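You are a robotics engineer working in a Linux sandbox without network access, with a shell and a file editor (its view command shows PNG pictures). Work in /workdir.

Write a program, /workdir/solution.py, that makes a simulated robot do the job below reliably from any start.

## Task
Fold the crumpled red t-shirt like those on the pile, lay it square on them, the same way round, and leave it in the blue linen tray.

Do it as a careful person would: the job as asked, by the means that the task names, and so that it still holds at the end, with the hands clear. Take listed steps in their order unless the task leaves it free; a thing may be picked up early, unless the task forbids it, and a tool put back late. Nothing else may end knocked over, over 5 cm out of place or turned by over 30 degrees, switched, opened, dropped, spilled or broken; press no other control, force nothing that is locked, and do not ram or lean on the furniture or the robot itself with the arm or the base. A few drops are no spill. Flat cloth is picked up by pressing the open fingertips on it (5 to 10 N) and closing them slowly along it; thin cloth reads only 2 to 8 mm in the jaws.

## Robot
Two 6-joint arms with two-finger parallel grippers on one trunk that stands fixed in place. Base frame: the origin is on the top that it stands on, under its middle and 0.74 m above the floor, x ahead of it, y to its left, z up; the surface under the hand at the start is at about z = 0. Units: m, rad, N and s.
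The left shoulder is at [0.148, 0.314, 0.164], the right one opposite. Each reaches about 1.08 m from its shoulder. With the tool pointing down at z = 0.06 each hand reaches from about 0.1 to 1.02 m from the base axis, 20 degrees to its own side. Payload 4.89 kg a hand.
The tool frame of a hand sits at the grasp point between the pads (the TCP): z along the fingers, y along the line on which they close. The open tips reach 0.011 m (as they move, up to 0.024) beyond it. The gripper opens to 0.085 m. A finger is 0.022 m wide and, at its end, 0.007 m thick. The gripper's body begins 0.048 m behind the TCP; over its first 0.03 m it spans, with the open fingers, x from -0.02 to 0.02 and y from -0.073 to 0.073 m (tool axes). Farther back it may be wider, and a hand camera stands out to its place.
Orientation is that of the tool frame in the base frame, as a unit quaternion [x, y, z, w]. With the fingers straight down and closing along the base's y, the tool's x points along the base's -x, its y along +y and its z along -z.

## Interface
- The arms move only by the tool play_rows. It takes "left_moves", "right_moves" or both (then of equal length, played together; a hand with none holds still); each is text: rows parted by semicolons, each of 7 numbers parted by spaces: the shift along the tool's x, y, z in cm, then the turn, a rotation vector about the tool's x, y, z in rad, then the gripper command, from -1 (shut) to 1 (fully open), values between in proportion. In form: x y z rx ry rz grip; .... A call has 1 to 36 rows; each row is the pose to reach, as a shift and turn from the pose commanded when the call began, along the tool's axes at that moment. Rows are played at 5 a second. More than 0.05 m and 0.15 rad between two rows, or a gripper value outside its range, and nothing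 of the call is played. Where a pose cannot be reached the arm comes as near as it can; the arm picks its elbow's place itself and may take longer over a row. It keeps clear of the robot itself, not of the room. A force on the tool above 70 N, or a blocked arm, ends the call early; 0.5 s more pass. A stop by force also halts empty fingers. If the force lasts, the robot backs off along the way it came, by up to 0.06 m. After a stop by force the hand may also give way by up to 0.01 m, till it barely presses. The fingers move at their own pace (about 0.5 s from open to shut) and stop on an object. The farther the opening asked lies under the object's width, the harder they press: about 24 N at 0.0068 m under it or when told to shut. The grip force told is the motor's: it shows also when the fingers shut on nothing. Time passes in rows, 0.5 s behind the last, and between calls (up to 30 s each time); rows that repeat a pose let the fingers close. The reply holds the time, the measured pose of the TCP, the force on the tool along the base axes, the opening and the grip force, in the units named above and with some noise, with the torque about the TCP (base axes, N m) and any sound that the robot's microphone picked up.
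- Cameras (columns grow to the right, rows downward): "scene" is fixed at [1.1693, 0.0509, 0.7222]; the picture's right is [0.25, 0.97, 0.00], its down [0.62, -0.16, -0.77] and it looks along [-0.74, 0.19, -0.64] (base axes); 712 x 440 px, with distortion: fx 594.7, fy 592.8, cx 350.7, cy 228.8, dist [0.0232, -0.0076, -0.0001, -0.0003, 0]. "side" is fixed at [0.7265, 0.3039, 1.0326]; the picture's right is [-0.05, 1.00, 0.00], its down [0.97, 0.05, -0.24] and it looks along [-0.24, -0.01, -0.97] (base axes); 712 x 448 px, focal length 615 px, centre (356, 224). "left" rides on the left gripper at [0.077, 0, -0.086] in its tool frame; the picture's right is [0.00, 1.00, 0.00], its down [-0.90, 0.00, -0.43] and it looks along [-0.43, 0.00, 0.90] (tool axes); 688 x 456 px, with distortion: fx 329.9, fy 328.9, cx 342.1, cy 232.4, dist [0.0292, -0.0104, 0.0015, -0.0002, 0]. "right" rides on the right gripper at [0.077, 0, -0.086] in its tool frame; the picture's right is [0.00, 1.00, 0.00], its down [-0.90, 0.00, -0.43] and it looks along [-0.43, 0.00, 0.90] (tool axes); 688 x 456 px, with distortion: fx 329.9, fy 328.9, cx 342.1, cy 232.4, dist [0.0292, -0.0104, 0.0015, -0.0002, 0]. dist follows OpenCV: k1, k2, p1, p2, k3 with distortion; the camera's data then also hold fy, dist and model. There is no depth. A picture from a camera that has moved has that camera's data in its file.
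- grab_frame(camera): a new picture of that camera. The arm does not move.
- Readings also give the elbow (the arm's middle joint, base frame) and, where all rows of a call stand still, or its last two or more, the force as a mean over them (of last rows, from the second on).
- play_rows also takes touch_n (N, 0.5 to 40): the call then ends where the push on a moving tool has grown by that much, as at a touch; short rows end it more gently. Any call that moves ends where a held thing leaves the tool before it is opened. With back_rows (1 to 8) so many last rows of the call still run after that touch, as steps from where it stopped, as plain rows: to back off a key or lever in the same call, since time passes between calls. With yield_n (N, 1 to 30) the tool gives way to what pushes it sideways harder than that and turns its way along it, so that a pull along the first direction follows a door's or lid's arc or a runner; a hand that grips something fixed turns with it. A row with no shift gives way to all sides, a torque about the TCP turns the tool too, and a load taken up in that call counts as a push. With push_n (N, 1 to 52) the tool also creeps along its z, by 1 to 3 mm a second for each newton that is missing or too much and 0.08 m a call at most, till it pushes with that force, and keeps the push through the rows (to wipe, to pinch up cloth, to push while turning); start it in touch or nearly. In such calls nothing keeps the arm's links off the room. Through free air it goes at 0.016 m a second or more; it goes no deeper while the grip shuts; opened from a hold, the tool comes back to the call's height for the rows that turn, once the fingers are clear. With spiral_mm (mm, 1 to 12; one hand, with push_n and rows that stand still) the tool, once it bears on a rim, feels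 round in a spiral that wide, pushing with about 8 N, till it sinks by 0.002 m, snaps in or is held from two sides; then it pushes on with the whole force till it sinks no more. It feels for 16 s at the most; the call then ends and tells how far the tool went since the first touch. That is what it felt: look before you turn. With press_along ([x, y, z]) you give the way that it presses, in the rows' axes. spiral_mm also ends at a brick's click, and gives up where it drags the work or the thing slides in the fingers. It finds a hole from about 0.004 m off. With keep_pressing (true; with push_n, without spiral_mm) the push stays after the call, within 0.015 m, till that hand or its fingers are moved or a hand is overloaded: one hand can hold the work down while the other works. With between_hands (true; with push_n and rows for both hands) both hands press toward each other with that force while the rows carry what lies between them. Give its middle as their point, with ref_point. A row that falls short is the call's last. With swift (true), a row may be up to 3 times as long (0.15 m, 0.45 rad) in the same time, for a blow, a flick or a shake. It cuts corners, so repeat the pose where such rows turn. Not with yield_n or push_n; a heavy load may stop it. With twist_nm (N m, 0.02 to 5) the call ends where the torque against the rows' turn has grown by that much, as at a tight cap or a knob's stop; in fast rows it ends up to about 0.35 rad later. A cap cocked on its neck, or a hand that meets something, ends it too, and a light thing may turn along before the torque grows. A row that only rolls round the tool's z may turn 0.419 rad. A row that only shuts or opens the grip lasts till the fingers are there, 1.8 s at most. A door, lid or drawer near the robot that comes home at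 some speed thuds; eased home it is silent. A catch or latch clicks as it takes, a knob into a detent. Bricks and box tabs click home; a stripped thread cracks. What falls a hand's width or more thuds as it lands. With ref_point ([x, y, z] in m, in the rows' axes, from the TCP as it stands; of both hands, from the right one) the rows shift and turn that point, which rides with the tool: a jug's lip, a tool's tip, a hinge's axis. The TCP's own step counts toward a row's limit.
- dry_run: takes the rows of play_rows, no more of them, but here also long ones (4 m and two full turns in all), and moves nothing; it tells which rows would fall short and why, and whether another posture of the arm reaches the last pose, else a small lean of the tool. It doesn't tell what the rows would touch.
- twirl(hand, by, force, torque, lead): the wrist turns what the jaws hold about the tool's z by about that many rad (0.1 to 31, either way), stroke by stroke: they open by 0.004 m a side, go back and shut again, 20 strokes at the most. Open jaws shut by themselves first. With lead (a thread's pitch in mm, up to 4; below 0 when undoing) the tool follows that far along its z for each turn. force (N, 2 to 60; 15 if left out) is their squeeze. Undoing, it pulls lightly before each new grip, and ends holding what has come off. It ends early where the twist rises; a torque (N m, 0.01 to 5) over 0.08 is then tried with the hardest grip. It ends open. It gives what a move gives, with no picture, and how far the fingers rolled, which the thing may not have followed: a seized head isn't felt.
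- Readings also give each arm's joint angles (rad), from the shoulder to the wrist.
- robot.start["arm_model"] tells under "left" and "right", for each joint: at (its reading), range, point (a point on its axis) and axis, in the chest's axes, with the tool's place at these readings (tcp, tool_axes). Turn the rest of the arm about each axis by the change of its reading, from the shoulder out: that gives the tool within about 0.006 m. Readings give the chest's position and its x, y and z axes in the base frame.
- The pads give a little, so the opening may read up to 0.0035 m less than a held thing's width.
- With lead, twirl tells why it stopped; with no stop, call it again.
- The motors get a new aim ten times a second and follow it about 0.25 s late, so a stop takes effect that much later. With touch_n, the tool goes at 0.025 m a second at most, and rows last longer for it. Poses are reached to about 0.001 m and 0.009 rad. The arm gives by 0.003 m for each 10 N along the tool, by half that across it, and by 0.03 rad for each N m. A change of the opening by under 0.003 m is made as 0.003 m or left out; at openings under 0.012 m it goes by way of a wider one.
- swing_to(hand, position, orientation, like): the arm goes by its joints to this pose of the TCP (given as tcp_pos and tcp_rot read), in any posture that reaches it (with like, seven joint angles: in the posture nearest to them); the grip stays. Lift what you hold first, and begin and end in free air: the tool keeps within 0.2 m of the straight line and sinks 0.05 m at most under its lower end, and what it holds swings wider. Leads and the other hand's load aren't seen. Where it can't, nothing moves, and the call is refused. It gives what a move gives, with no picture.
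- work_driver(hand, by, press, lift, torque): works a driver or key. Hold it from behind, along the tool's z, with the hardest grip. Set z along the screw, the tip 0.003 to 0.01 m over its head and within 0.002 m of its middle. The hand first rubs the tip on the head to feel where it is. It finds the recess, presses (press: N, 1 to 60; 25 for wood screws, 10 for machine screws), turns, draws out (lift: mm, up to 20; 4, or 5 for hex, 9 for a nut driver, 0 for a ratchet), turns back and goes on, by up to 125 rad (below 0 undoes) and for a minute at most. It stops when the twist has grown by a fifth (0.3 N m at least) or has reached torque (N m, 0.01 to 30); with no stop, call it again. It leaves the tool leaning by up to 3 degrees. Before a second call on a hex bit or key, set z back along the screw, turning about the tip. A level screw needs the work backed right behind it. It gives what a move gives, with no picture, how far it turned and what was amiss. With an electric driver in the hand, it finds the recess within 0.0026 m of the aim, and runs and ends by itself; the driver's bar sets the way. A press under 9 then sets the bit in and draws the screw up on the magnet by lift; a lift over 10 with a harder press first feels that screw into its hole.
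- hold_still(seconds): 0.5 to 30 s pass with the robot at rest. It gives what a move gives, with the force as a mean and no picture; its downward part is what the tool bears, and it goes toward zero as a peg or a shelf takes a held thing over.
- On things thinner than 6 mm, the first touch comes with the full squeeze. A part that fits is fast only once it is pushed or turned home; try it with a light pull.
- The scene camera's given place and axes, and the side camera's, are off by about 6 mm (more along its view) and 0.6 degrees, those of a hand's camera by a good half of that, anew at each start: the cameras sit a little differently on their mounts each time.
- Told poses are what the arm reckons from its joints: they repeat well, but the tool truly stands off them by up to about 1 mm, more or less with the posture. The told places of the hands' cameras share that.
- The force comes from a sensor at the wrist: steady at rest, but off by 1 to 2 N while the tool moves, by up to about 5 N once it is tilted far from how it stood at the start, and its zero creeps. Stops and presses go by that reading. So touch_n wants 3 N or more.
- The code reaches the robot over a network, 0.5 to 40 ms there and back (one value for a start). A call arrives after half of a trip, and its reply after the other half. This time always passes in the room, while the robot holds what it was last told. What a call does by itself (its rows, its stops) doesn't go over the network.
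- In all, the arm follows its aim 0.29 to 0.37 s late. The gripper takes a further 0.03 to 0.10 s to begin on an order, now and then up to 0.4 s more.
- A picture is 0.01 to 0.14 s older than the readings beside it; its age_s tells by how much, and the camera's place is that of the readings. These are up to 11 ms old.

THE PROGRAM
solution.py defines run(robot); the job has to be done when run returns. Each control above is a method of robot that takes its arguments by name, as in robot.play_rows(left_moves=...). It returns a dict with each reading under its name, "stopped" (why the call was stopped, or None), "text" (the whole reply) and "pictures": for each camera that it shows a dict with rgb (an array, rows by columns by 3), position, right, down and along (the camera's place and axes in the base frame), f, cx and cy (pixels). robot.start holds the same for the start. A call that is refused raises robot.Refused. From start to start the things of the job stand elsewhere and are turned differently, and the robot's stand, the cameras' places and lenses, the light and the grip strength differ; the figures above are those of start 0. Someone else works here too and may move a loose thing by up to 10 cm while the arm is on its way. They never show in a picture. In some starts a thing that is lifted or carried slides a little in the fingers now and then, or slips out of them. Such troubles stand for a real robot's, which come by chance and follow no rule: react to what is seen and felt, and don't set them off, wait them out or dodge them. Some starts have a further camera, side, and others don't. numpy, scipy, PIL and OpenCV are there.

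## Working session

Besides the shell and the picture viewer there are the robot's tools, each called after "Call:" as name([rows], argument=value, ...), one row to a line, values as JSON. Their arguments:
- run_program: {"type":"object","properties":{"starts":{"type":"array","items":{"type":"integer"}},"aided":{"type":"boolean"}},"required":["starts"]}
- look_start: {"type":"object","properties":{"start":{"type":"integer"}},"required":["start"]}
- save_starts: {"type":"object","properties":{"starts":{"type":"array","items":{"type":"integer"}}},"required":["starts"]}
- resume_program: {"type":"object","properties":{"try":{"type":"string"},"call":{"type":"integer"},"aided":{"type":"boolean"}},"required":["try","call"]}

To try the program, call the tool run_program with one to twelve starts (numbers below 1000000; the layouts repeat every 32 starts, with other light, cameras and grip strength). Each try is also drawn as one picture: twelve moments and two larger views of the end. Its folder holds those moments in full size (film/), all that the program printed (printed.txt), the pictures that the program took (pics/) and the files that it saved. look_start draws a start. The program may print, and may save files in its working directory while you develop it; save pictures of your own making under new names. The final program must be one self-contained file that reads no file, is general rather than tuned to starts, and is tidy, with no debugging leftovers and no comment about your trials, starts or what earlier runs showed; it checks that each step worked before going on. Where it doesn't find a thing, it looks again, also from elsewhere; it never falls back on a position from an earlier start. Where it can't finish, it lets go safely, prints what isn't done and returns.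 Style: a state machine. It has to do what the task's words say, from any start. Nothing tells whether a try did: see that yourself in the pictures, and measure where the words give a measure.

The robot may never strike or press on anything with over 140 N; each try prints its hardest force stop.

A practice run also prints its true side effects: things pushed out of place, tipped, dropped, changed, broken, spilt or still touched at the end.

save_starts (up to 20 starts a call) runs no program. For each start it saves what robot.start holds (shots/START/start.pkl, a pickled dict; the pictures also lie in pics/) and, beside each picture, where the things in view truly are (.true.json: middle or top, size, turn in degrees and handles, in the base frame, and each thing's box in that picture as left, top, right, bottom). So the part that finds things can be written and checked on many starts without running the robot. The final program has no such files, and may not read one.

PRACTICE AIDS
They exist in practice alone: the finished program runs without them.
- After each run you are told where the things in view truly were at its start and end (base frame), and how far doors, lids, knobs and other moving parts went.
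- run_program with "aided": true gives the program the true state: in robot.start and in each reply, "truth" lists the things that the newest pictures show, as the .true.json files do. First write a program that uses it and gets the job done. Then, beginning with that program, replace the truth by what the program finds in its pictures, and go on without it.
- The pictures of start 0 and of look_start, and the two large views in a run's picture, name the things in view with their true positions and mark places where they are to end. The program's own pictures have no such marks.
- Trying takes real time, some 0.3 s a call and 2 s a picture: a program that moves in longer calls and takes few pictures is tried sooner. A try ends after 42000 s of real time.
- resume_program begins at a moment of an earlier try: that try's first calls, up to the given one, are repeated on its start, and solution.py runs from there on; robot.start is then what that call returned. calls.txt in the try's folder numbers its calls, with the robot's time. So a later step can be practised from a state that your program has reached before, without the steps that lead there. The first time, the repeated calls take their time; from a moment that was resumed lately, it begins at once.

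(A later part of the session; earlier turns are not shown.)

```bash
cd /workdir; cat src/c_job.py | head -520
```

```text
# ---------------------------------------------------------------- where and how to lay the shirt

DIAGONAL = 0.7
# The pairs of corners from which the shirt hangs open, with the cost of the creases that each leaves.
HOLD_COSTS = {("hem", "hem"): 0, ("hem", "shoulder"): 0, ("hem", "sleeve"): 10}
# The best corners to lift the shirt by, named as they lie when it is on its face, each with its hand.
LIFTS = [("sleeve", 1, "right"), ("hem", -1, "left"), ("shoulder", 1, "right"), ("hem", 1, "left"),
         ("apex", 0, "right")]
PACKET = 0.362
WAIST = SHIRT_LENGTH - PACKET
# How far a pinch draws an edge in, and how much cloth it and the crease take up together.
PINCH, GATHER = 0.021, 0.036
# The opening of the fingers on all four layers of the half folded shirt.
FOUR_LAYERS = 0.0055
HOVER = 0.1
# The real seconds that the job may take, and the robot's seconds for folding the shirt once and for the last steps.
TIME_ALLOWED, ROUND, ENDING = 41000, 340, 110
# How often the shirt is folded at most, and how many troubles are put up with.
ROUNDS, PATIENCE = 6, 20
FAST, CARRY, SLOW = 0.55, 0.33, 0.15
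OVERVIEW, HANG_PLACE = np.array([0.45, 0.05]), np.array([0.48, 0.0])
CAMERA = np.array([0.077, 0, -0.086 - FINGERTIP])
PLACES = Frame(*(lambda x, y, angle: (np.c_[x.ravel(), y.ravel()], angle.ravel()))(
    *np.meshgrid(np.arange(0.1, 0.85, 0.02), np.arange(-0.45, 0.55, 0.02), np.arange(-24, 24) * PI / 24)))

# The path on which one side is folded in while the shirt is drawn flat.
FOLD_BACK = [(CARRY, 0.5, 0.62), (CARRY, 0.46, 0.42), (0.38, 0.24, 0.2), (0.25, 0.043, 0.115), (SLOW, 0.13, 0.075),
             (SLOW, 0.19, 0.012)]
# The hands' zigzag over the pile: speed, distance back from the last place, distance toward the collar, and height.
ZIGZAG = [(CARRY, 0.048, 0.008, 0.505), (0.2, 0.306, 0.008, 0.293), (0.2, 0.146, 0.004, 0.177),
          (0.2, 0.033, 0, 0.067), (0.1, 0, 0, 0.018)]
# How much farther out than on the table the hands end: the one at the shoulder, and the one at the waist.
LAST_OUTSETS = (0.03, 0.022)
# A hand scoops up all layers of a crease: how far in it grips, how much it is tilted, and how far it sweeps.
BITE, TILT, SWEEP = 0.036, 0.45, 0.027

# How a held shirt comes to lie: the hands' speed and places at each stage, the way that they draw it,
# the points that it then covers, and how far the opened fingers stroke on to unroll what they had gathered.
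Layout = namedtuple("Layout", "stages way cover stroke", defaults=[0.0])
# A layout put somewhere, a name for the hold, and the places where the hands pinch.
Option = namedtuple("Option", "cost layout frame hold points", defaults=[None, None])
# The half folded shirt: the places to take it by, the middle of its length, how far out its free side lies,
# and how far its collar lies toward the crease.
Packet = namedtuple("Packet", "grasps middle breadth collar")


def ramp(value, easy, limit):
    """A cost that begins at an easy value, grows steeply near a limit and has no bound a little beyond it."""
    square = np.maximum((value - easy) / (limit - easy), 0) ** 2
    return np.where(square > 1.5, np.inf, square + 2 * square * square * square)


def reach_effort(hand, point, height=0.0):
    """A rough cost of having a hand at a place."""
    own, other = (length(point - BASES[h][:2]) for h in (hand, OTHER[hand]))
    return (ramp(np.hypot(own, max(height - 0.16, 0)), 0.85, 1.04) + ramp(own, 0.34, 0.24)
            + ramp(other, 0.33, 0.2) + ramp(length(point), 0.3, 0.14) + 5 * ramp(point[..., 0], 0.2, -0.15))


def effort(left, right, heights=(0.0, 0.0)):
    """A rough cost of having both hands at places."""
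    crossed = np.abs(wrap(bearing(left - right) - bearing((left + right) / 2 + [0.3, 0]) - PI / 2))
    return sum(map(reach_effort, HANDS, (left, right), heights)) + ramp(crossed, 0.7, 2.2)


def either_way(*pairs):
    """The cost of taking both hands through pairs of places, whichever hand takes which."""
    return np.minimum(sum(effort(a, b) for a, b in pairs), sum(effort(b, a) for a, b in pairs))


def draw_path(depth):
    """The path that draws a shirt flat which hangs so deep: speed, distance short of the end, and height."""
    return [(CARRY, depth + 0.05, depth + 0.04), (CARRY, 0.86 * depth, 0.8 * depth), (0.38, 0.42 * depth, 0.35 * depth),
            (0.3, 0.06, 0.035), (SLOW, 0, 0.012)]


def drawn_flat(ends, way, path, cover):
    """The layout of a shirt that hangs by two points and is drawn over the table on a path toward their ends."""
    return Layout([(speed, lifted({hand: end - back * unit(way) for hand, end in ends.items()}, height))
                   for speed, back, height in path], way, cover)


def turned_over(starts, ends, rise, height):
    """The stages that take two held points over to their ends in low arcs."""
    return [(SLOW if angle > 3 else 0.28,
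             {hand: np.array([*(start + (ends[hand] - start) * (1 - math.cos(angle)) / 2),
                              height + rise * length(ends[hand] - start) * math.sin(angle)])
              for hand, start in starts.items()}) for angle in np.linspace(0, PI, 7)[1:]]


def rough_layouts(span, rise):
    """The layouts of a shirt that is held by any two points, of which the left one ends so much higher."""
    depth = np.interp(span, [0.5, 0.72], [0.62, 0.47])
    cover = cover_points(np.array([[0, span / 2], [0, -span / 2], [-depth, -0.17], [-depth, 0.17]]))
    layouts = [drawn_flat({"left": np.array([0, y]), "right": np.array([0, -y])}, 0.0, draw_path(depth), cover)
               for y in (span / 2, -span / 2)]
    for layout in layouts:
        for _, ends in layout.stages[-2:]:
            ends["left"] += rise * UP
    return layouts


def hold_of(corners):
    """The kinds of two corners, if the shirt hangs open from them."""
    kinds, sides = zip(*sorted(corners))
    return kinds if kinds in HOLD_COSTS and (sides[0] == sides[1]) == (kinds[0] != kinds[1]) else None


def flat_layout(corners):
    """The layout of a shirt that is held by its hem or by one side."""
    ends = dict(zip(HANDS, map(grasp_place, corners)))
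    way = bearing(ends["left"] - ends["right"]) + PI / 2
    way += PI * ((COVER.mean(0) - ends["left"]) @ unit(way) > 0)
    cover = COVER[(COVER - ends["left"]) @ unit(way) < 0.04]
    return drawn_flat(ends, way, draw_path(((ends["left"] - OUTLINE) @ unit(way)).max() - 0.015), cover)


def creased_layout(corners):
    """The layout of a shirt that is held by one side, which is folded in as it comes down."""
    side = corners[0][1]
    ends = dict(zip(HANDS, map(grasp_place, corners)))
    cover = cover_points(folded_outline(side, 0))
    return drawn_flat(ends, side * PI / 2, FOLD_BACK, cover)._replace(stroke=-0.03)


def spanned(layout, span):
    """The layout with the hands a given distance apart."""
    stages = [(speed, spaced((ends["left"] + ends["right"])[:2] / 2, bearing(ends["left"] - ends["right"]), span,
                             ends["left"][2])) for speed, ends in layout.stages]
    return layout._replace(stages=stages)


def folded_places(places, side):
    """Where places on one side go when it is folded in."""
    return np.c_[places[:, 0], side * np.minimum(2 * SIDE_FOLD + GATHER - side * places[:, 1], SIDE_FOLD - 0.038)]


def hem_places(side):
    """Where the hem is pinched once one side is folded in."""
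    return np.array([[INSET, side * (SIDE_FOLD - INSET)], [INSET, -side * 0.2]])


def raised_places(places):
    """Where places on the hem go when it is brought up over the waist, and a little farther if they fall short."""
    along = 2 * WAIST - GATHER - places[:, 0]
    return np.c_[along + np.clip(0.54 - along, 0, 0.02) + [0, 0.01], places[:, 1] + 0.004 * np.sign(places[0, 1])]


def usual_packet(side):
    """The half folded shirt as it should be, held on its folded side at the shoulder and at the waist."""
    grasps = np.array([[0.56, side * (SIDE_FOLD - BITE)], [WAIST + 0.042, side * (SIDE_FOLD - BITE)]])
    return Packet(grasps, WAIST + PACKET / 2, HALF_OUTLINE[0, 1], 0.0)


def pile_layout(hands, side, packet):
    """The layout, in the pile's frame, of the half folded shirt that is held at two places on its crease."""
    along = packet.middle - packet.grasps[:, 0] + [-0.005, 0.002]
    across = side * packet.grasps[:, 1] + LAST_OUTSETS - np.clip(packet.collar, -0.02, 0.02) / 3
    lack = np.clip(HALF_OUTLINE[0, 1] - packet.breadth, -0.03, 0.015) / 2
    stages = [(speed, {hand: np.array([x - up, side * (y - back - lack * min(height / 0.3, 1)), PILE_TOP + height])
                       for hand, x, y in zip(hands, along, across)}) for speed, back, up, height in ZIGZAG]
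    return Layout(stages, side * PI / 2, PILE_OUTLINE)


def stage_effort(points, frames):
    return effort(*(frames.world(points[hand]) for hand in HANDS), [points[hand][2] for hand in HANDS])


def placements(layout, room, goal):
    """Options of frames in which the shirt could be laid out, the best first."""
    def kept(frames, cost):
        return Frame(frames.origin[cost < np.inf], frames.angle[cost < np.inf]), cost[cost < np.inf]

    way, across = unit(layout.way), unit(layout.way + PI / 2)
    farthest, *_, last = sorted((points for _, points in layout.stages), key=lambda points: points["left"][:2] @ way)
    frames = PLACES.moved(-layout.cover.mean(0))
    frames, cost = kept(frames, stage_effort(last, frames))
    for end in last.values():
        cost += ramp(room.free(frames.world(end)), 0.06, 0.02)
        cost += ramp(room.off_tray(frames.world(end[:2] - 0.1 * way)), 0.06, 0.02)
    frames, cost = kept(frames, cost + stage_effort(farthest, frames))
    start = farthest["left"][:2]
    curtain = frames.world(start + ((layout.cover - start) @ across)[:, None, None] * across)
    low = curtain[(last["left"][:2] - layout.cover) @ way > 0.22]
    cost += 3 * ramp(off_robot(curtain).min(0), 0.16, 0.06) + ramp(room.off_counter(low).min(0), 0.15, 0.05)
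    for share, hand in itertools.product((0.25, 0.5, 0.75), HANDS):
        cost += ramp(length(frames.world(farthest[hand] + share * (last[hand] - farthest[hand]))), 0.15, 0.1)
    frames, cost = kept(frames, cost)
    points = frames.world(layout.cover[:, None])
    off = (room.on_table(points) < 0).mean(0)
    cost += 3 * ramp(off, 0, 0.3) + 25 * off
    cost += 3 * ramp(room.off_tray(points).min(0), 0.04, -0.03) + 3 * ramp(off_robot(points).min(0), 0.05, 0.01)
    frames, cost = kept(frames, cost)
    cost += goal(frames)
    return [Option(cost[k], layout, Frame(frames.origin[k], frames.angle[k]))
            for k in np.argsort(cost)[:36:3] if cost[k] < np.inf]


def trail_lines(hand, room):
    """Frames along whose x a hand could trail the shirt, whose far end comes to lie a little past their origin."""
    start, end = PLACES.world([-0.08, 0]), PLACES.world([0.7, 0])
    cost = reach_effort(hand, start, 0.82) + ramp(-end[:, 0], -0.35, -0.15)
    cost += 2 * ramp(room.on_table(start), 0.12, -0.03)
    cost += 3 * ramp(room.on_table(end), 0.06, -0.12) + 4 * ramp(room.off_tray(PLACES.world([0.47, 0])), 0.2, 0.04)
    for x in (0.02, 0.3):
        cost += effort(**{hand: end, OTHER[hand]: PLACES.world([x, 0])}) ** 2 / 2
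    for x in (-0.02, 0.14, 0.3):
        cost += 2 * ramp(room.free(PLACES.world([x, 0])), 0.15, 0.04)
    for x in (0.4, 0.55, 0.7):
        cost += ramp(off_robot(PLACES.world([x, 0])), 0.22, 0.1)
    return [Frame(PLACES.origin[k], PLACES.angle[k]) for k in np.argsort(cost)[:30:2] if cost[k] < np.inf]


def pair_step(speed, left, right, grip=SHUT, tilt=None, rests=False, pause=0.0):
    """A step of both hands, which head along the line between them; a tilt points their fingers off it that way."""
    yaw = wrap(bearing(np.subtract(left, right)), PI / 2)
    leans = ANY_LEAN if tilt is None else BOTH_TIPS_DOWN + [0, np.dot(tilt, unit(yaw + PI / 2))]
    return Step(speed, {hand: Aim(point, yaw, grip, leans, rests) for hand, point in zip(HANDS, (left, right))}, pause)


def lifted(points, height):
    return {hand: np.array([*point[:2], height]) for hand, point in points.items()}


def shifted(points, across, rise=0.0):
    return {hand: point + [*across, rise] for hand, point in points.items()}


def descent(points, grip=AJAR, tilt=(0, 0)):
    """Steps that bring the open fingers of both hands down on two places."""
    return [pair_step(speed, **shifted(points, (0, 0), rise), grip=grip, tilt=tilt, rests=True)
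            for speed, rise in [(FAST, HOVER), (0.25, 0.025), (0.08, 0)]]


def only(hands, steps):
    return [step._replace(aims={hand: step.aims[hand] for hand in hands}) for step in steps]


def square_on(steps):
    return [step._replace(aims={hand: aim._replace(square=True) for hand, aim in step.aims.items()}) for step in steps]


def spaced(middle, angle, span, height):
    return lifted({"left": middle + unit(angle) * span / 2, "right": middle - unit(angle) * span / 2}, height)


def carry_steps(points, middle, target, clearance):
    """Steps that lift two held points above the middle of the cloth and swing them round to above a target."""
    (start, line), (end, final) = (((p["left"] + p["right"])[:2] / 2, (p["left"] - p["right"])[:2])
                                   for p in (points, target))
    first, last = wrap(bearing(line), PI / 2), wrap(bearing(final), PI / 2)
    route = [(start + 0.4 * (middle - start), first, 0.3)]
    route += [(middle + share * (end - middle), first + share * (last - first), 1) for share in np.linspace(0, 1, 4)]
    steps = []
    for centre, angle, rise in route:
        ends = spaced(centre, angle, length(line) + rise * (length(final) - length(line)), 0)
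        for hand in HANDS:
            ends[hand][2] = (1 - rise) * points[hand][2] + rise * (target[hand][2] + clearance)
        steps.append(pair_step(CARRY, **ends))
    return steps


def placed_stages(layout, frame):
    return [(speed, {hand: np.array([*frame.world(p), p[2]]) for hand, p in ends.items()})
            for speed, ends in layout.stages]


def lay_legs(option):
    """Legs that let the held shirt down and let go of it."""
    stages, stroke = placed_stages(option.layout, option.frame), option.layout.stroke
    onward = stroke * unit(option.frame.angle + option.layout.way)
    release = [(SLOW, 0, 0, NARROW, 0.4), (SLOW, 0.15, 0.005, NARROW, 0), (0.1, 1, 0.005, NARROW, 0)]
    release = (release if stroke else [(SLOW, 0, 0, AJAR, 0.35)]) + [(CARRY, 1, 0.11, AJAR, 0)]
    return [[pair_step(speed, **ends) for speed, ends in stages],
            [pair_step(speed, **shifted(stages[-1][1], share * onward, rise), grip=grip, pause=pause)
             for speed, share, rise, grip, pause in release]]


def hanging_legs(points, middle, option, slack=0.0):
    """Legs that hang the shirt from two held points above where it is to be let down, do so, and let go of it.

    The hands get no farther apart on the way there than they are at first.
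    """
    ends = placed_stages(option.layout, option.frame)[0][1]
    line = ends["left"] - ends["right"]
    span = min(length(line) - slack, length(points["left"] - points["right"]) + 0.01)
    target = spaced((ends["left"] + ends["right"])[:2] / 2, bearing(line), span, ends["left"][2])
    carry = carry_steps(points, middle, target, 0.03) + [pair_step(0.07, **target)] * (not slack)
    return [carry, *lay_legs(option)]


def drape_legs(points, inward, layout, pile, last_tilt):
    """Legs that scoop up a crease at two points, peel it off the table, carry it to the pile, drape it and let go."""
    stages = placed_stages(layout, pile)
    back, peeled = -unit(pile.angle + layout.way), shifted(points, 0.1 * inward, 0.17)
    peel = [pair_step(SLOW, **shifted(points, 0.005 * inward, 0.04), tilt=TILT * inward),
            pair_step(0.25, **peeled, tilt=TILT * inward)]
    carry = carry_steps(peeled, (peeled["left"] + peeled["right"])[:2] / 2 + 0.1 * inward, stages[0][1], 0.04)
    tilt = last_tilt * back
    down = [pair_step(speed, **ends, tilt=tilt if k > 2 else None) for k, (speed, ends) in enumerate(stages)]
    let_go = [pair_step(speed, **shifted(stages[-1][1], -away * back, rise), grip=NARROW, tilt=lean, pause=pause)
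              for speed, away, rise, lean, pause in [(SLOW, 0, 0.004, tilt, 0.4), (0.08, 0.03, 0.025, tilt, 0),
                                                     (CARRY, 0.02, 0.11, None, 0)]]
    scoop = descent(shifted(points, -SWEEP * inward, -0.001), WIDE, TILT * inward)
    return [square_on(scoop), square_on(peel),
            carry + [down[0]._replace(speed=0.12, pause=0.6)], down[1:], let_go]


def push_ways(tray, target, gap):
    """Ways to set the open fingertips beside the tray and push it toward a frame, with a slight slant and turn at most.

    On its left the hand leans over the tray, as the counter overhangs there. Also returns the frame that results.
    """
    shift = tray.local(target.origin)
    axis = np.abs(shift).argmax()
    way, end = np.eye(2)[axis] * np.sign(shift), abs(shift[axis])
    shift = np.where(way, shift, shift.clip(-end / 4, end / 4))
    turn = np.clip(target.angle - tray.angle, -end / 3, end / 3)
    lean, slant, aside = (0.42, 0.24, 0.02) if way[1] < 0 else (-0.12, -0.1, 0)

    def pushed(share):
        return Frame(tray.world(share * shift), tray.angle + share * turn)

    def at(flip, speed, ahead, height, pause=0.0):
        frame = pushed(max(ahead, 0) / end)
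        side = Frame(frame.world([aside, 0] - shift / end * (TRAY_HALF[axis] + 0.0115)), frame.angle + bearing(way))
        aim = Aim([*side.world([min(ahead, 0) + slant * height, 0]), height], side.angle + flip, WIDE,
                  np.array([[-lean * math.cos(flip), 0]]), True)
        return Step(speed, {"left": aim}, pause)

    legs = [[(FAST, -0.008, 0.19), (0.25, -gap, 0.05)], [(0.1, -gap, 0.002)],
            [(0.1, end, 0.002, 0.25), (0.1, end - 0.02, 0.006), (0.3, end - 0.03, 0.19)]]
    return [[[at(flip, *step) for step in leg] for leg in legs] for flip in (0, PI)], pushed(1)


def camera_aim(place, target, yaw):
    """The aim that puts a hand's camera at a place, with a target in the part of its picture that is clear."""
    offset = Frame(place[:2], yaw).local(target)
    lean = math.atan2(length(offset), place[2]) * unit(bearing(offset)) + [-0.22, 0]
    point = place - attitude(np.array([[0, 0, 0, yaw, *lean]])).apply(CAMERA)[0]
    return Aim(point, yaw, OPEN, lean[None])


def reach_steps(hand, place, yaw, height):
    """Steps that bring one hand's open fingers down on a place, while the other hand goes to rest."""
    steps = [Step(speed, {hand: Aim([*place, height + rise], yaw, AJAR, BOTH_TIPS_DOWN, True)})
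             for speed, rise in [(FAST, 0.15), (0.25, 0.027), (0.08, 0)]]
    steps[0].aims[OTHER[hand]] = rest_aim(OTHER[hand])
    return steps


def swing_steps(hand, points, yaw, pause=0.0):
    """Steps that take one holding hand through points, while the other hand goes to rest."""
    steps = [Step(CARRY, {hand: Aim(point, yaw, SHUT)}) for point in points]
    return [Step(CARRY, {**steps[0].aims, OTHER[hand]: rest_aim(OTHER[hand])}, pause), *steps[1:]]


def rest_aim(hand):
    return Aim(BASES[hand] + [0.34, 0, 0.26], 0.0, OPEN)


# ---------------------------------------------------------------- the job

class Job:
    """The state machine: each state does one step and returns the next state."""

    def __init__(self, robot):
        self.robot, self.began = robot, time.monotonic()
        fixed = [p["position"] for name, p in robot.start["pictures"].items() if name not in HANDS]
        self.room = Room(fixed)
        self.arms = Arms(robot, self.room)
        self.home = self.pile = None
        self.cramped = False
        self.cloth = self.shirt = self.laid = self.side = self.hem = self.packet = self.carriers = None
        self.holder = self.line = self.span = self.option = self.finals = None
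        self.expected = HANG_PLACE
        self.corners, self.holds, self.tried = {}, [], []
        self.trailings = self.scoops = self.drapes = self.misses = 0
        self.restart = self.survey
        self.undone = {"folded": "the shirt is not folded on the pile"}

    def late(self, seconds):
        """Whether so many more of the robot's seconds, at the pace so far, would overrun the time allowed."""
        clock = self.arms.reply["clock"] - self.robot.start["clock"]
        return (time.monotonic() - self.began) * (1 + seconds / max(clock, 60)) > TIME_ALLOWED

    # ------------------------------------------------------------ looking

    def look(self, targets, height, aside=(0, 0), flip=1):
        """Views from above some targets, one for each hand named; the other hand rests, or keeps still if it holds."""
        self.arms.release(self.arms.holding & set(targets))
        for pull, drop, turn in itertools.product((0, 0.08, 0.16, 0.26), (0, 0.07), (PI / 2, 2.3, 0.5)):
            aims = {hand: rest_aim(hand) for hand in HANDS if hand not in self.arms.holding}
            for hand, target in targets.items():
                outward = target - BASES[hand][:2]
                place = target + aside - unit(bearing(outward)) * pull * np.sign(length(outward) - 0.4)
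                yaw = flip * turn * np.sign(BASES[hand][1])
                aims[hand] = camera_aim(np.array([*place, height - drop]), target, yaw)
            try:
                self.arms.go(Step(FAST, aims), period=2 * PI)
            except NoWay:
                continue
            return [View(self.robot.grab_frame(camera=hand)["pictures"][hand], hand, self.arms) for hand in targets]
        raise NoWay("there is no place to look from")

    def look_around(self, centre, height=0.68, spread=0.17, flip=1):
        centre = np.clip(centre, [0.3, -0.25], [0.7, 0.3])
        both = {"left": centre + [0, spread], "right": centre - [0, spread]}
        return self.look({"right": centre} if self.arms.holding else both, height, flip=flip)

    def see_cloth(self, height=0.68, spread=0.17):
        """Looks where the shirt is expected, and again from above what shows of it if that is not all."""
        views = self.look_around(self.expected, height, spread)
        if tray_strays(views, self.room):
            self.follow_tray()
        for centre in ([0.35, 0.2], [0.6, -0.15], None):
            try:
                self.cloth = Cloth(views, self.room)
                if self.cloth.hidden < 0.0005 or centre is None:
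                    break
                centre = (self.cloth.centre + centre) / 2
            except Unseen:
                if centre is None:
                    raise
            views += self.look_around(centre)
        self.expected = self.cloth.centre
        return self.cloth

    def see_far_end(self):
        """Finds the place to take the trailing shirt by, from more places along it if need be."""
        hand, line, views = OTHER[self.holder], self.line, []
        for along in (0.2, 0.4, 0.0):
            with suppress(Unseen, NoWay):
                views += self.look({hand: line.world([along, 0])}, 0.6)
                cloth = Cloth(views, self.room)
                tip = cloth.rim[(cloth.rim @ line.x).argmin()]
                if sample(cloth.clear, tip - 0.02 * line.x) > 0.5:
                    return cloth.grasp_near(tip, line.angle + PI, 0.01)
        raise Unseen("the shirt's far end is not in sight")

    def see_tray(self):
        """Finds the tray from above its right side, where the pile does not hide its rim."""
        for height in (0.62, 0.7, 0.55):
            views = self.look({"left": self.room.tray.origin}, height, aside=(0, -0.09))
            tray, seen = find_tray(views, self.room.tray)
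            self.room.tray = headed(tray, self.room.tray)
            if seen > 0.95:
                break
        return views

    def follow_tray(self):
        """Finds the tray again; if someone else has moved it, it belongs where they put it."""
        before = self.room.tray
        views = self.see_tray()
        tray = self.room.tray
        if length(tray.origin - before.origin) > 0.025:
            turn = tray.angle - before.angle
            self.home, self.pile = (Frame(tray.world(before.local(frame.origin)), frame.angle + turn)
                                    for frame in (self.home, self.pile))
        return views

    # ------------------------------------------------------------ handling

    def first(self, choices, legs, **settings):
        """The first of some choices whose legs the arms can serve, with these planned."""
        for choice in choices:
            try:
                return choice, self.arms.plan(*legs(choice), **settings)[1]
            except NoWay:
                continue
        raise NoWay("the arms cannot make the move")

    def choose(self, options, legs, **settings):
        """The cheapest option whose legs the arms can serve, with these planned."""
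        return self.first(sorted(options, key=lambda option: option.cost)[:16], legs, **settings)

    def easiest(self, ways, **settings):
        """The one of some ways to make a move, each given as legs of steps, that strains the arms least, planned."""
        def cost(legs):
            try:
                return self.arms.plan(*legs, **settings)[0]
            except NoWay:
                return np.inf

        return self.arms.plan(*min(ways, key=cost), **settings)[1]

    def stretch(self, limit):
        """Moves the hands apart until the cloth between them is taut; returns their distance."""
        left, right = map(self.arms.point, HANDS)
        angle = bearing(left - right)

        def legs(aside):
            return [[pair_step(0.05, **spaced((left + right)[:2] / 2 + aside * unit(angle), angle, limit, left[2]))]]

        self.arms.follow(self.first((0, 0.025, -0.025, 0.05, -0.05), legs)[1][0], touch_n=4)
        return length(self.arms.point("left") - self.arms.point("right"))

    def lay(self, option, legs, leaving=HANDS):
        """Follows legs that end with letting go of the shirt, and notes how it should lie."""
        arms = self.arms
        for leg in legs[:-1]:
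            arms.follow(leg)
        self.shirt, self.expected = option.frame, option.frame.world(option.layout.cover.mean(0))
        self.laid = np.array([arms.point(hand)[:2] for hand in HANDS])
        self.holds.append(option.hold)
        arms.holding -= set(leaving)
        arms.follow(legs[-1])

    def turn_over(self, options):
        """Pinches two places of the lying shirt and turns them over by the cheapest option, which it returns."""
        option, legs = self.choose(options, lambda option: [descent(option.points), *lay_legs(option)],
                                   twists=(0, -0.6, 0.6, PI / 2))
        self.arms.follow(legs[0])
        self.arms.pinch(HANDS, unit(option.frame.angle + option.layout.way))
        self.lay(option, legs[1:])
        return option

    def fold_options(self, shirt, places, targets, arc, cover, hold, cost=0.0):
```

```bash
cd /workdir; sed -n 520,1020p src/c_job.py
```

```text
    def fold_options(self, shirt, places, targets, arc, cover, hold, cost=0.0):
        """Options for turning two places of the lying shirt over to their targets, with either hand at each."""
        options, way = [], bearing((targets - places).mean(0))
        for hands in (HANDS, HANDS[::-1]):
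            starts, ends = dict(zip(hands, places + PINCH * unit(way))), dict(zip(hands, targets))
            total = cost + sum(effort(**{hand: shirt.world(p[hand]) for hand in HANDS}) for p in (starts, ends))
            points = lifted(dict(zip(hands, shirt.world(places))), 0.002)
            if min(self.room.free(shirt.world(places))) > 0.003:
                layout = Layout(turned_over(starts, ends, *arc), way, cover, 0.045)
                options.append(Option(total, layout, shirt, hold, points))
        return options

    def move_tray(self, target, tolerance=0.022):
        """Pushes the tray with the left hand's fingertips to a place; past the arm's foot, by way of its home."""
        ends = self.home.local([self.room.tray.origin, target])
        if ends[:, 0].min() < -0.2 and length(ends).min() > 0.03 and length(ends[0] - ends[1]) > 0.2:
            self.move_tray(self.home.origin, 0.03)
        gaps = itertools.cycle((0.01, 0.017, 0.005))
        gap = next(gaps)
        for _ in range(5):
            views = self.see_tray()
            tray = self.room.tray
            if np.abs(tray.local(target)).max() < tolerance:
                return views
            ways, pushed = push_ways(tray, Frame(target, self.home.angle), gap)
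            approach, sink, push = self.easiest(ways, period=2 * PI, room=self.room.over_tray())
            self.arms.follow(approach)
            if self.arms.follow(sink, touch_n=6) and self.arms.lowest("left") > 0.006:
                gap = next(gaps)
                self.arms.go(Step(SLOW, {"left": self.arms.here("left", self.arms.backward("left", 0.12))}),
                             room=self.room.over_tray())
                continue
            self.arms.follow(push)
            self.room.tray = pushed
        raise Trouble("the tray does not go where it is pushed")

    # ------------------------------------------------------------ what makes a place good for the next step

    def diagonal_goal(self, frames, layout):
        """A doubled shirt should have each end of its fold, and the corner opposite, where the hands can take them."""
        if self.cramped:
            end, far = frames.world(layout.stages[-1][1]["left"]), np.array([[[-0.45, 0.18]], [[-0.45, -0.18]]])
            return (ramp(self.room.off_tray(end), -0.09, -0.065)
                    + 4 * ramp(self.room.free(frames.world(far)), 0.04, -0.09).sum(0))
        sides = [(frames.world([0, y * self.span / 2]), frames.world([-0.42, y * 0.12])) for y in (-1, 1)]
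        return sum(np.minimum(3 * ramp(self.room.free(far), 0.05, -0.05) + 2 * either_way((end, far)), 8)
                   for end, far in sides)

    def open_goal(self, frames, face_up):
        """A shirt that is only spread should lie where the hands can take it again and lay it on its face."""
        cost = np.full(len(frames.angle), 25.0)
        for corners, options in self.finals.items():
            if options:
                places = [frames.world(grasp_place((kind, -side if face_up else side))) for kind, side in corners]
                grasp = 2 * effort(*places) + sum(ramp(self.room.free(place), 0.05, 0.015) for place in places)
                cost = np.minimum(cost, grasp + options[0].cost + HOLD_COSTS[hold_of(corners)])
        return cost + 8

    def flat_goal(self, frames, corners):
        """A shirt on its face should lie where a side can be folded in; a held shoulder lets its sleeve fall over."""
        costs = []
        for side in [side for side in (1, -1) if ("shoulder", side) not in corners]:
            places = np.array([grasp_place((kind, side)) for kind in ("hem", "sleeve")])
            starts, ends = (frames.world(p[:, None]) for p in (places, folded_places(places, side)))
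            cost = either_way(starts, ends) + 2 * ramp(self.room.free(starts), 0.06, 0.012).sum(0)
            open_to = cost < np.inf
            cost[open_to] += self.fold_goal(Frame(frames.origin[open_to], frames.angle[open_to]), side)
            costs.append(cost)
        again = sum((length(frames.world(PRINT) - old.world(PRINT)) < 0.1)
                    & (np.abs(wrap(frames.angle - old.angle)) < 0.3) for old in self.tried)
        return np.min(costs, 0) + 0.7 * again ** 2

    def fold_goal(self, frames, side):
        """A shirt with one side folded in should lie where its hem can be brought up and its crease be taken."""
        hem = hem_places(side)
        hem, ends = (frames.world(places[:, None]) for places in (hem, raised_places(hem)))
        top = frames.world(np.array([[SHIRT_LENGTH, 0.07], [SHIRT_LENGTH, -0.07], [SHOULDER, side * SIDE_FOLD],
                                     [SHOULDER, -side * SIDE_FOLD]])[:, None])
        cost = either_way(hem, ends) + 2 * ramp(self.room.free(hem), 0.08, 0.015).sum(0)
        return cost + 2 * ramp(self.room.free(top), 0.06, 0.0).sum(0) + self.docks(frames, side)[1].min(0)

    def docks(self, shirts, side):
        """Places for the tray, with the hands that take half folded shirts there, and their costs for each shirt."""
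        rim = shirts.world(rim_points(folded_outline(side, WAIST), 0.12)[:, None])
        grasps, wrists = (shirts.world(usual_packet(side).grasps[:, None] + [0, side * out]) for out in (0.03, 0.1))
        ways, costs = [], []
        for hands, shift in itertools.product((HANDS, HANDS[::-1]), np.arange(0, 0.4, 0.03)):
            dock = self.home.moved([0, -shift])
            cost = sum(8 * reach_effort(hand, dock.world(points[hand]), points[hand][2])
                       for _, points in pile_layout(hands, side, usual_packet(side)).stages for hand in HANDS)
            cost += 2 * shift + 0.5 * (shift > 0)
            if cost < np.inf or not ways:
                ways.append((dock, hands))
                costs.append(cost + effort(**dict(zip(hands, grasps)))
                             + 3 * ramp(outside_box(dock.local(rim), TRAY_HALF).min(0), 0.07, 0.01)
                             + 3 * ramp(outside_box(dock.local(wrists), TRAY_HALF).min(0), 0.06, 0.01))
        return ways, np.array(costs)

    def plan_drape(self, hands, pile, room):
        points = lifted(dict(zip(hands, self.shirt.world(self.packet.grasps))), 0.0)
        legs = partial(drape_legs, points, -self.side * self.shirt.y, pile_layout(hands, self.side, self.packet), pile)
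        return self.first((0.45, 0.2, 0), legs, twists=(0, -0.25, 0.25, -0.45, 0.45), room=room)[1]

    def last_holds(self):
        """Options for laying the shirt on its face, by the corners that the left and the right hand hold."""
        if self.cramped:
            corners = ("hem", -1), ("shoulder", -1)
            return {corners: placements(creased_layout(corners), self.room, partial(self.fold_goal, side=-1))}
        return {corners: placements(flat_layout(corners), self.room, partial(self.flat_goal, corners=corners))
                for corners in itertools.permutations(CORNERS, 2) if hold_of(corners)}

    def berth(self):
        """Where the tray waits while the shirt is spread: at home, or beside the left arm's foot if room is short."""
        table = self.room.table
        x, y = table.local(BASES["left"]) + [0.06, 0.275]
        return table.world([x, max(y, table.local(self.home.origin)[1])]) if self.cramped else self.home.origin

    def tray_away(self):
        return np.abs(self.room.tray.local(self.berth())).max() > 0.07

    # ------------------------------------------------------------ states

    def calibrate(self):
        """Finds how far each hand's camera looks aside."""
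        views = [self.look_around(OVERVIEW, 0.72, 0.24, flip) for flip in (-1, 1)]
        self.arms.skew = dict(zip(HANDS, map(picture_skew, zip(*views))))
        return self.survey

    def survey(self):
        """Finds the table, the tray and the pile."""
        views = self.look_around(OVERVIEW, 0.72, 0.24)
        try:
            self.room.tray = find_tray(views)[0]
        except Unseen:
            views += self.look_around(np.array([0.3, 0.3])) + self.look_around(np.array([0.6, -0.2]))
            self.room.tray = find_tray(views)[0]
        above = self.see_tray()
        self.pile = find_pile(above, self.room.tray)
        self.room.tray = self.home = headed(self.room.tray, self.pile)
        self.room.table, self.room.table_half = find_table(views + above, self.home)
        self.cramped = all(options[0].cost > 60 for options in self.last_holds().values() if options)
        self.restart = self.make_room
        self.cloth = Cloth(views + above, self.room)
        self.expected = self.cloth.centre
        return self.pull_out if self.cloth.area < 0.12 and not self.cramped else self.make_room

    def assess(self):
        """Looks how the shirt lies and chooses what to do with it."""
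        try:
            cloth = self.see_cloth()
        except Unseen:
            return self.take_back
        laid, self.laid, self.trailings = self.laid, None, 0
        drawn = laid is not None and self.holds[-1] in HOLD_COSTS
        angles = [self.shirt.angle] if drawn else np.arange(12) * PI / 6
        outlines = [OUTLINE] + [fallen(OUTLINE, side) for side in (1, -1) if drawn]
        shirt, likeness = cloth.match(outlines, angles) if cloth.area > 0.2 and not self.cramped else (None, 0)
        if likeness > (0.7 if drawn else 0.8):
            self.shirt, misfit = cloth.align([shirt], BODY_RIM[BODY_RIM[:, 0] > 0.1], BODY_RIM)
            self.corners = cloth.corners(self.shirt)
            creased = likeness < 0.88 or np.any(misfit > np.where(BODY_RIM[:, 0] > 0.5, 0.025, 0.085))
            return self.spread if cloth.face_up or creased else self.fold_side
        self.corners = {} if laid is None else {("apex", 0): cloth.apex(laid),
                                                **cloth.as_laid(laid, 0.86 if drawn else 0.72)}
        return self.spread

    def pull_out(self):
        """Pinches a tip of the heap and lifts it."""
        self.arms.release(self.arms.holding)
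        if self.cloth.area < 0.12:
            self.see_cloth(0.5, 0.13)
        tips = [(self.cloth.grasp_near(tip, way, 0.01), way) for tip, way in self.cloth.tips()]
        mirror = -1 if self.cloth.face_up else 1
        known = [(self.corners.get((kind, side * mirror)), hand) for kind, side, hand in LIFTS]
        choices = [((place, bearing(place - self.cloth.centre)), hand) for place, hand in known if place is not None]
        choices += itertools.product(tips[self.misses % 3:] + tips, HANDS)
        choices = [(tip, hand) for tip, hand in choices if self.room.free(tip[0]) > 0.01]

        def legs(choice):
            (place, way), hand = choice
            above = [*(place + self.cloth.centre) / 2, 0.3]
            return reach_steps(hand, place, way, 0.003), swing_steps(hand, [above], way)

        (_, self.holder), (approach, rise) = self.first(choices, legs, twists=(0, -0.5, 0.5, -1, 1))
        self.arms.follow(approach)
        self.arms.pinch([self.holder])
        self.arms.follow(rise)
        return self.put_down if self.tray_away() else self.trail

    def trail(self):
        """Hangs the shirt from one hand and trails it on the table, so that its lowest corner ends farthest off."""
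        hand = self.holder
        self.trailings += 1

        def legs(line):
            points = [[*line.world([x, 0]), z] for x, z in [(-0.08, 0.82), (0.3, 0.52), (0.6, 0.3), (0.7, 0.27)]]
            return [swing_steps(hand, points, bearing(line.world([0.3, 0]) - BASES[hand][:2]), 0.6)]

        self.line, (leg,) = self.first(trail_lines(hand, self.room), legs, twists=(0, -0.8, 0.8, PI / 2), loose=[hand])
        self.arms.follow(leg)
        return self.take_far_end

    def take_far_end(self):
        """Takes the trailing end with the free hand and stretches the shirt between the hands."""
        arms, hand = self.arms, OTHER[self.holder]
        held = {self.holder: arms.point(self.holder), hand: np.array([*self.see_far_end(), 0.003])}
        span = min(length(held["left"] - held["right"]) + 0.05, 0.74)
        hopeful = span > 0.6 or self.trailings > 2
        down = only([hand], descent(held))
        hang = carry_steps(held, HANG_PLACE, spaced(HANG_PLACE, PI / 2, span if hopeful else 0.3, 0.62), 0)
        approach, hang = arms.plan(down, hang, twists=(0, -0.8, 0.8, PI / 2), loose=[self.holder])[1]
        arms.follow(approach)
        arms.pinch([hand])
        arms.follow(hang)
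        if hopeful:
            self.span = self.stretch(0.82) - 0.025
            if self.span > DIAGONAL or self.trailings > 2:
                return self.lay_open
        return self.let_hang(hand)

    def let_hang(self, hand):
        """Leaves the shirt that both hands hold to one of them."""
        arms = self.arms
        line = arms.point("left") - arms.point("right")
        if length(line) > 0.33:
            arms.go(pair_step(CARRY, **spaced(HANG_PLACE, bearing(line), 0.3, 0.7)))
        arms.release([OTHER[hand]])
        self.holder = hand
        return self.trail

    def lay_open(self):
        """Lays the shirt down from the two corners by which it is stretched.

        Where room is short, the left hand ends over the pile and keeps its hold there.
        """
        room, rise, leaving = (self.room.over_tray(), PILE_TOP, ["right"]) if self.cramped else (self.room, 0, HANDS)
        options = [option._replace(hold="diagonal") for layout in rough_layouts(self.span, rise)
                   for option in placements(layout, room, partial(self.diagonal_goal, layout=layout))]

        def legs(option):
            *down, release = hanging_legs({hand: self.arms.point(hand) for hand in HANDS}, HANG_PLACE, option)
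            return [*down, only(leaving, release)]

        self.lay(*self.choose(options, legs), leaving)
        return self.assess

    def spread(self):
        """Hangs the shirt from two corners, if it can so that it comes to lie on its face.

        Layers that stay askew for several turns are set right by hanging it from one corner again.
        """
        arms, options = self.arms, []
        places = {name: place for name, place in self.corners.items() if place is not None}
        if len(places) < 2 or len(self.holds) > 2 and "diagonal" not in self.holds[-3:]:
            return self.pull_out
        rights = {name: np.array([*place, 0.003]) for name, place in places.items() if self.room.free(place) > 0.008}
        kept = {name: arms.point("left") for name, place in places.items() if self.room.off_tray(place) < 0}
        lefts, free = (kept, ["right"]) if arms.holding else (rights, HANDS)
        self.finals = self.last_holds()
        for names, mirror in itertools.product(itertools.product(lefts, rights), (1, -1)):
            hold, face_up = hold_of(names), self.cloth.face_up == (mirror > 0)
            points = {"left": lefts[names[0]], "right": rights[names[1]]}
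            cost = effort(*(points[hand][:2] for hand in HANDS)) + HOLD_COSTS.get(hold, np.inf)
            cost += 2 * max(self.holds[-3:].count(hold) - 1, 0)
            if cost < np.inf:
                corners = tuple((kind, side * mirror) for kind, side in names)
                found = [] if face_up else self.finals.get(corners, [])
                if not found and not self.cramped:
                    found = placements(flat_layout(corners), self.room, partial(self.open_goal, face_up=face_up))
                options += [option._replace(cost=cost + option.cost + 0.3 * rank, hold=hold, points=points)
                            for rank, option in enumerate(found)]
        middle = np.clip(self.cloth.centre, HANG_PLACE - [0.06, 0.2], HANG_PLACE + 0.1)

        def legs(option):
            return [only(free, descent(option.points)), *hanging_legs(option.points, middle, option, 0.04)]

        try:
            self.option, (approach, hang, *_) = self.choose(options, legs, twists=(0, -0.7, 0.7, PI / 2))
        except NoWay:
            return self.pull_out
        arms.follow(approach)
        arms.pinch(free)
        arms.follow(hang)
        return self.draw_flat

    def draw_flat(self):
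        """Stretches the hanging shirt and draws it over the table until it lies flat."""
        ends = self.option.layout.stages[0][1]
        span = length(ends["left"] - ends["right"])
        taut = min(self.stretch(span + 0.04) - 0.015, span + 0.01)
        if taut < span - 0.11:
            return self.let_hang("left")
        options = [self.option._replace(layout=spanned(self.option.layout, width)) for width in (taut, taut - 0.025)]
        self.lay(*self.first(options, lay_legs))
        self.tried.append(self.shirt)
        self.side = int(np.sign(self.option.layout.way))
        return self.fold_hem if self.cramped else self.assess

    def fold_side(self):
        """Folds one side in over the back, by its hem corner and its sleeve."""
        options = []
        for side in (1, -1):
            places = [self.corners.get((kind, side)) for kind in ("hem", "sleeve")]
            if all(place is not None for place in places) and side * self.shirt.local(places[1])[1] > 0.29:
                shirt = self.cloth.straightened(self.shirt, side)
                places = shirt.local(places)
                cost = min(self.fold_goal(Frame([shirt.origin], np.array([shirt.angle])), side)[0], 99)
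                options += self.fold_options(shirt, places, folded_places(places, side), (0.27, 0.012),
                                             folded_outline(side, 0), side, cost)
        try:
            self.side = self.turn_over(options).hold
        except NoWay:
            return self.spread
        return self.fold_hem

    def fold_hem(self):
        """Checks the folded side, and brings the hem up to the shoulders."""
        cloth, side = self.see_cloth(), self.side
        outline = folded_outline(side, 0)
        shirt, likeness = cloth.match([outline, fallen(outline, -side)], [self.shirt.angle])
        self.shirt = shirt = cloth.squared(shirt, side, (0.06, 0.18, 0.3, 0.42, 0.54))
        self.corners = {name: place for name, place in cloth.corners(shirt).items() if name[1] != side}
        if likeness < 0.87 or cloth.shows_front(shirt) or abs(cloth.collar(shirt)) > 0.028:
            return self.spread
        places = hem_places(side)
        places[1, 1] = -side * min(cloth.edge(shirt, (0.07, 0), (0, -side)) - 0.025, 0.2)
        places[:, 0] = [0.12 - cloth.edge(shirt, (0.12, y), (-1, 0)) + INSET for y in places[:, 1]]
        try:
            self.turn_over(self.fold_options(shirt, places, raised_places(places), (0.3, 0.018),
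                                             folded_outline(side, WAIST), "waist"))
        except NoWay:
            return self.spread
        self.hem, self.scoops = max(self.laid, key=lambda place: side * shirt.local(place)[1]), 0
        return self.measure

    def measure(self):
        """Checks the half folded shirt and finds the places to take it by."""
        self.restart = self.make_room
        cloth, side = self.see_cloth(0.55, 0.13), self.side
        outline = folded_outline(side, WAIST)
        shirt, likeness = cloth.match([outline, fallen(outline, -side)], [self.shirt.angle])
        if likeness < 0.8:
            raise Trouble("the hem is not folded up neatly")
        angle = np.clip(self.shirt.angle, shirt.angle - 0.07, shirt.angle + 0.07)
        shirt = Frame(shirt.world(PRINT), angle).moved(-PRINT)
        self.shirt = shirt = cloth.squared(shirt, side, (0.35, 0.41, 0.47, 0.53, 0.59), 0.02)
        waists = [0.45 - cloth.edge(shirt, (0.45, side * y), (-1, 0)) for y in (0.1, -0.1)]
        shoulder = np.clip(shirt.local(self.hem)[0] + 0.024, 0.56, 0.575) - 0.014 * self.scoops
        bite = BITE + 0.004 * self.scoops
        grasps = [(x, side * (min(cloth.edge(shirt, (x, 0), (0, side)), SIDE_FOLD + 0.004) - bite))
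                  for x in (shoulder, waists[0] + 0.042)]
        breadth, collar = cloth.edge(shirt, (waists[1] + 0.045, 0), (0, -side)), side * cloth.collar(shirt)
        self.packet = Packet(np.array(grasps), (SHIRT_LENGTH + np.mean(waists)) / 2, breadth,
                             collar if abs(collar) < 0.04 else 0.0)
        return self.fetch_tray

    def fetch_tray(self):
        """Brings the tray to a place where both hands can drape the shirt on its pile."""
        self.follow_tray()
        ways, costs = self.docks(self.shirt, self.side)
        room = copy.copy(self.room)
        for k in np.argsort(costs[:, 0])[:min(np.isfinite(costs).sum(), 10)]:
            room.tray, self.carriers = ways[k]
            with suppress(NoWay):
                self.plan_drape(self.carriers, room.tray, room)
                self.pile = find_pile(self.move_tray(room.tray.origin), self.room.tray)
                self.plan_drape(self.carriers, self.pile, self.room)
                return self.drape
        self.tried += [self.shirt] * 2
        raise NoWay("the arms cannot take the shirt to the pile")

    def drape(self):
        """Lifts the shirt by its folded side and lets it down on the pile in a zigzag that tucks the other under."""
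        arms = self.arms
        approach, peel, *legs = self.plan_drape(self.carriers, self.pile, self.room)
        self.scoops += 1
        if self.scoops < 3:
            self.restart = self.measure
        arms.follow(approach)
        arms.pinch(HANDS, -self.side * self.shirt.y, 4)
        arms.follow(peel)
        if self.scoops < 3 and (min(map(arms.gap, HANDS)) < FOUR_LAYERS or self.left_behind()):
            arms.follow(Leg(raised(peel.poses[::-1], [0.006]), peel.seconds[-1] - peel.seconds[::-1]))
            arms.release()
            return self.measure
        self.restart = self.make_room
        self.lay(Option(0, Layout([], 0, PILE_OUTLINE), self.pile, "crease"), legs)
        self.drapes += 1
        self.restart = self.check
        return self.check

    def left_behind(self):
        """Whether cloth still lies where the shoulder was before the folded side was peeled off the table."""
        hand = self.carriers[0]
        plan = Plan([View(self.robot.grab_frame(camera=hand)["pictures"][hand], hand, self.arms)], 0.006)
        spot = self.shirt.world(inner_points(box([0.04, 0.02]), 0.005) + [0.56, self.side * 0.11])
        return sample(plan.red, spot).mean() > 0.5 * sample(plan.seen, spot).mean()

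    def check(self):
        """Looks whether the shirt lies square on the pile; if not, and while there is time, it is folded anew."""
        flaws = packet_flaws(self.follow_tray(), self.pile)
        worst = max(flaws, key=flaws.get)
        if flaws[worst] < 0.9 + 0.1 * self.drapes:
            del self.undone["folded"]
        elif self.drapes == ROUNDS or self.late(ROUND):
            self.undone["folded"] = f"the shirt lies on the pile, but {worst}"
        else:
            print(f"check: {worst}")
            self.restart = self.make_room
            return self.take_back
        return self.finish

    def take_back(self):
        """Feels for the shirt on the pile, pinches it and lifts it off."""
        arms = self.arms
        spots = np.roll([(-0.1, -0.08), (0.0, 0.0), (0.1, 0.08), (0.1, -0.08), (-0.1, 0.08)], -self.misses, 0)

        def legs(choice):
            place, hand = choice
            down = reach_steps(hand, place, self.pile.angle, PILE_TOP + 0.05)
            sink = Step(0.1, {hand: down[-1].aims[hand]._replace(point=[*place, PILE_TOP + 0.003])})
            return down, [sink], swing_steps(hand, [[*place, 0.3]], self.pile.angle)

        (_, hand), (approach, sink, rise) = self.first(itertools.product(self.pile.world(spots), HANDS), legs,
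                                                       room=self.room.over_tray())
        arms.follow(approach)
        arms.follow(sink, touch_n=4)
        arms.pinch([hand])
        arms.follow(rise)
        return self.put_down

    def put_down(self):
        """Lets the shirt down in a heap where the table has the most room."""
        arms = self.arms
        hand = max(arms.holding, key=lambda holder: arms.point(holder)[2])
        if len(arms.holding) > 1:
            arms.release([OTHER[hand]])
        places = np.unique(PLACES.origin, axis=0)
        cost = reach_effort(hand, places, 0.6) + length(places - HANG_PLACE)
        cost -= 20 * np.minimum(self.room.free(places), 0.25)

        def legs(choice):
            place, height = choice
            above = arms.point(hand)[:2] + 0.2 * (place - arms.point(hand)[:2])
            return [swing_steps(hand, [[*above, height], [*place, height], [*place, 0.14]], arms.pose[hand][YAW])]

        choices = itertools.product(places[np.argsort(cost)[:40:8]], (0.72, 0.55, 0.4))
        (self.expected, _), (leg,) = self.first(choices, legs, twists=(0, -0.8, 0.8, PI / 2), loose=[hand])
        arms.follow(leg)
        arms.release([hand])
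        return self.restart

    def make_room(self):
        """Pushes the tray out of the way of the spreading."""
        if self.tray_away():
            self.follow_tray()
            self.move_tray(self.berth(), 0.07)
        return self.assess

    def finish(self):
        """Puts the tray back and takes the hands away."""
        self.restart = self.finish
        if self.home is not None and length(self.room.tray.origin - self.home.origin) > 0.022:
            self.undone["tray"] = "the tray is not back in its place"
            self.move_tray(self.home.origin)
        self.undone.pop("tray", None)
        self.arms.go(Step(FAST, {hand: rest_aim(hand) for hand in HANDS}), period=2 * PI)

    def recover(self):
        """Goes on with the shirt if one hand still holds it aloft; otherwise lets go and begins again with a look."""
        arms = self.arms
        self.laid = None
        aloft = [hand for hand in arms.holding if arms.point(hand)[2] > 0.15]
        if not aloft or self.misses > PATIENCE:
            arms.release()
            return self.restart
        if len(aloft) > 1 or self.trailings > 3 or self.tray_away():
            return self.put_down
        self.holder = aloft[0]
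        arms.release([OTHER[self.holder]])
        return self.trail

    def step(self, state):
        """Runs a state and returns the next one, or nothing once the job has ended."""
        beginnings = self.survey, self.make_room, self.assess, self.spread, self.take_back
        if state in beginnings and (self.late(ENDING) or self.misses >= PATIENCE):
            return self.finish
        try:
            return state()
        except Exception as trouble:
            print(f"{state.__name__}: {trouble}")
            self.misses += 1
            return self.recover if self.misses < PATIENCE + 5 else None


def run(robot):
    job = Job(robot)
    state = job.calibrate
    while state:
        state = job.step(state)
    print("not done: " + "; ".join(job.undone.values()) if job.undone else "the shirt lies folded on the pile")
```

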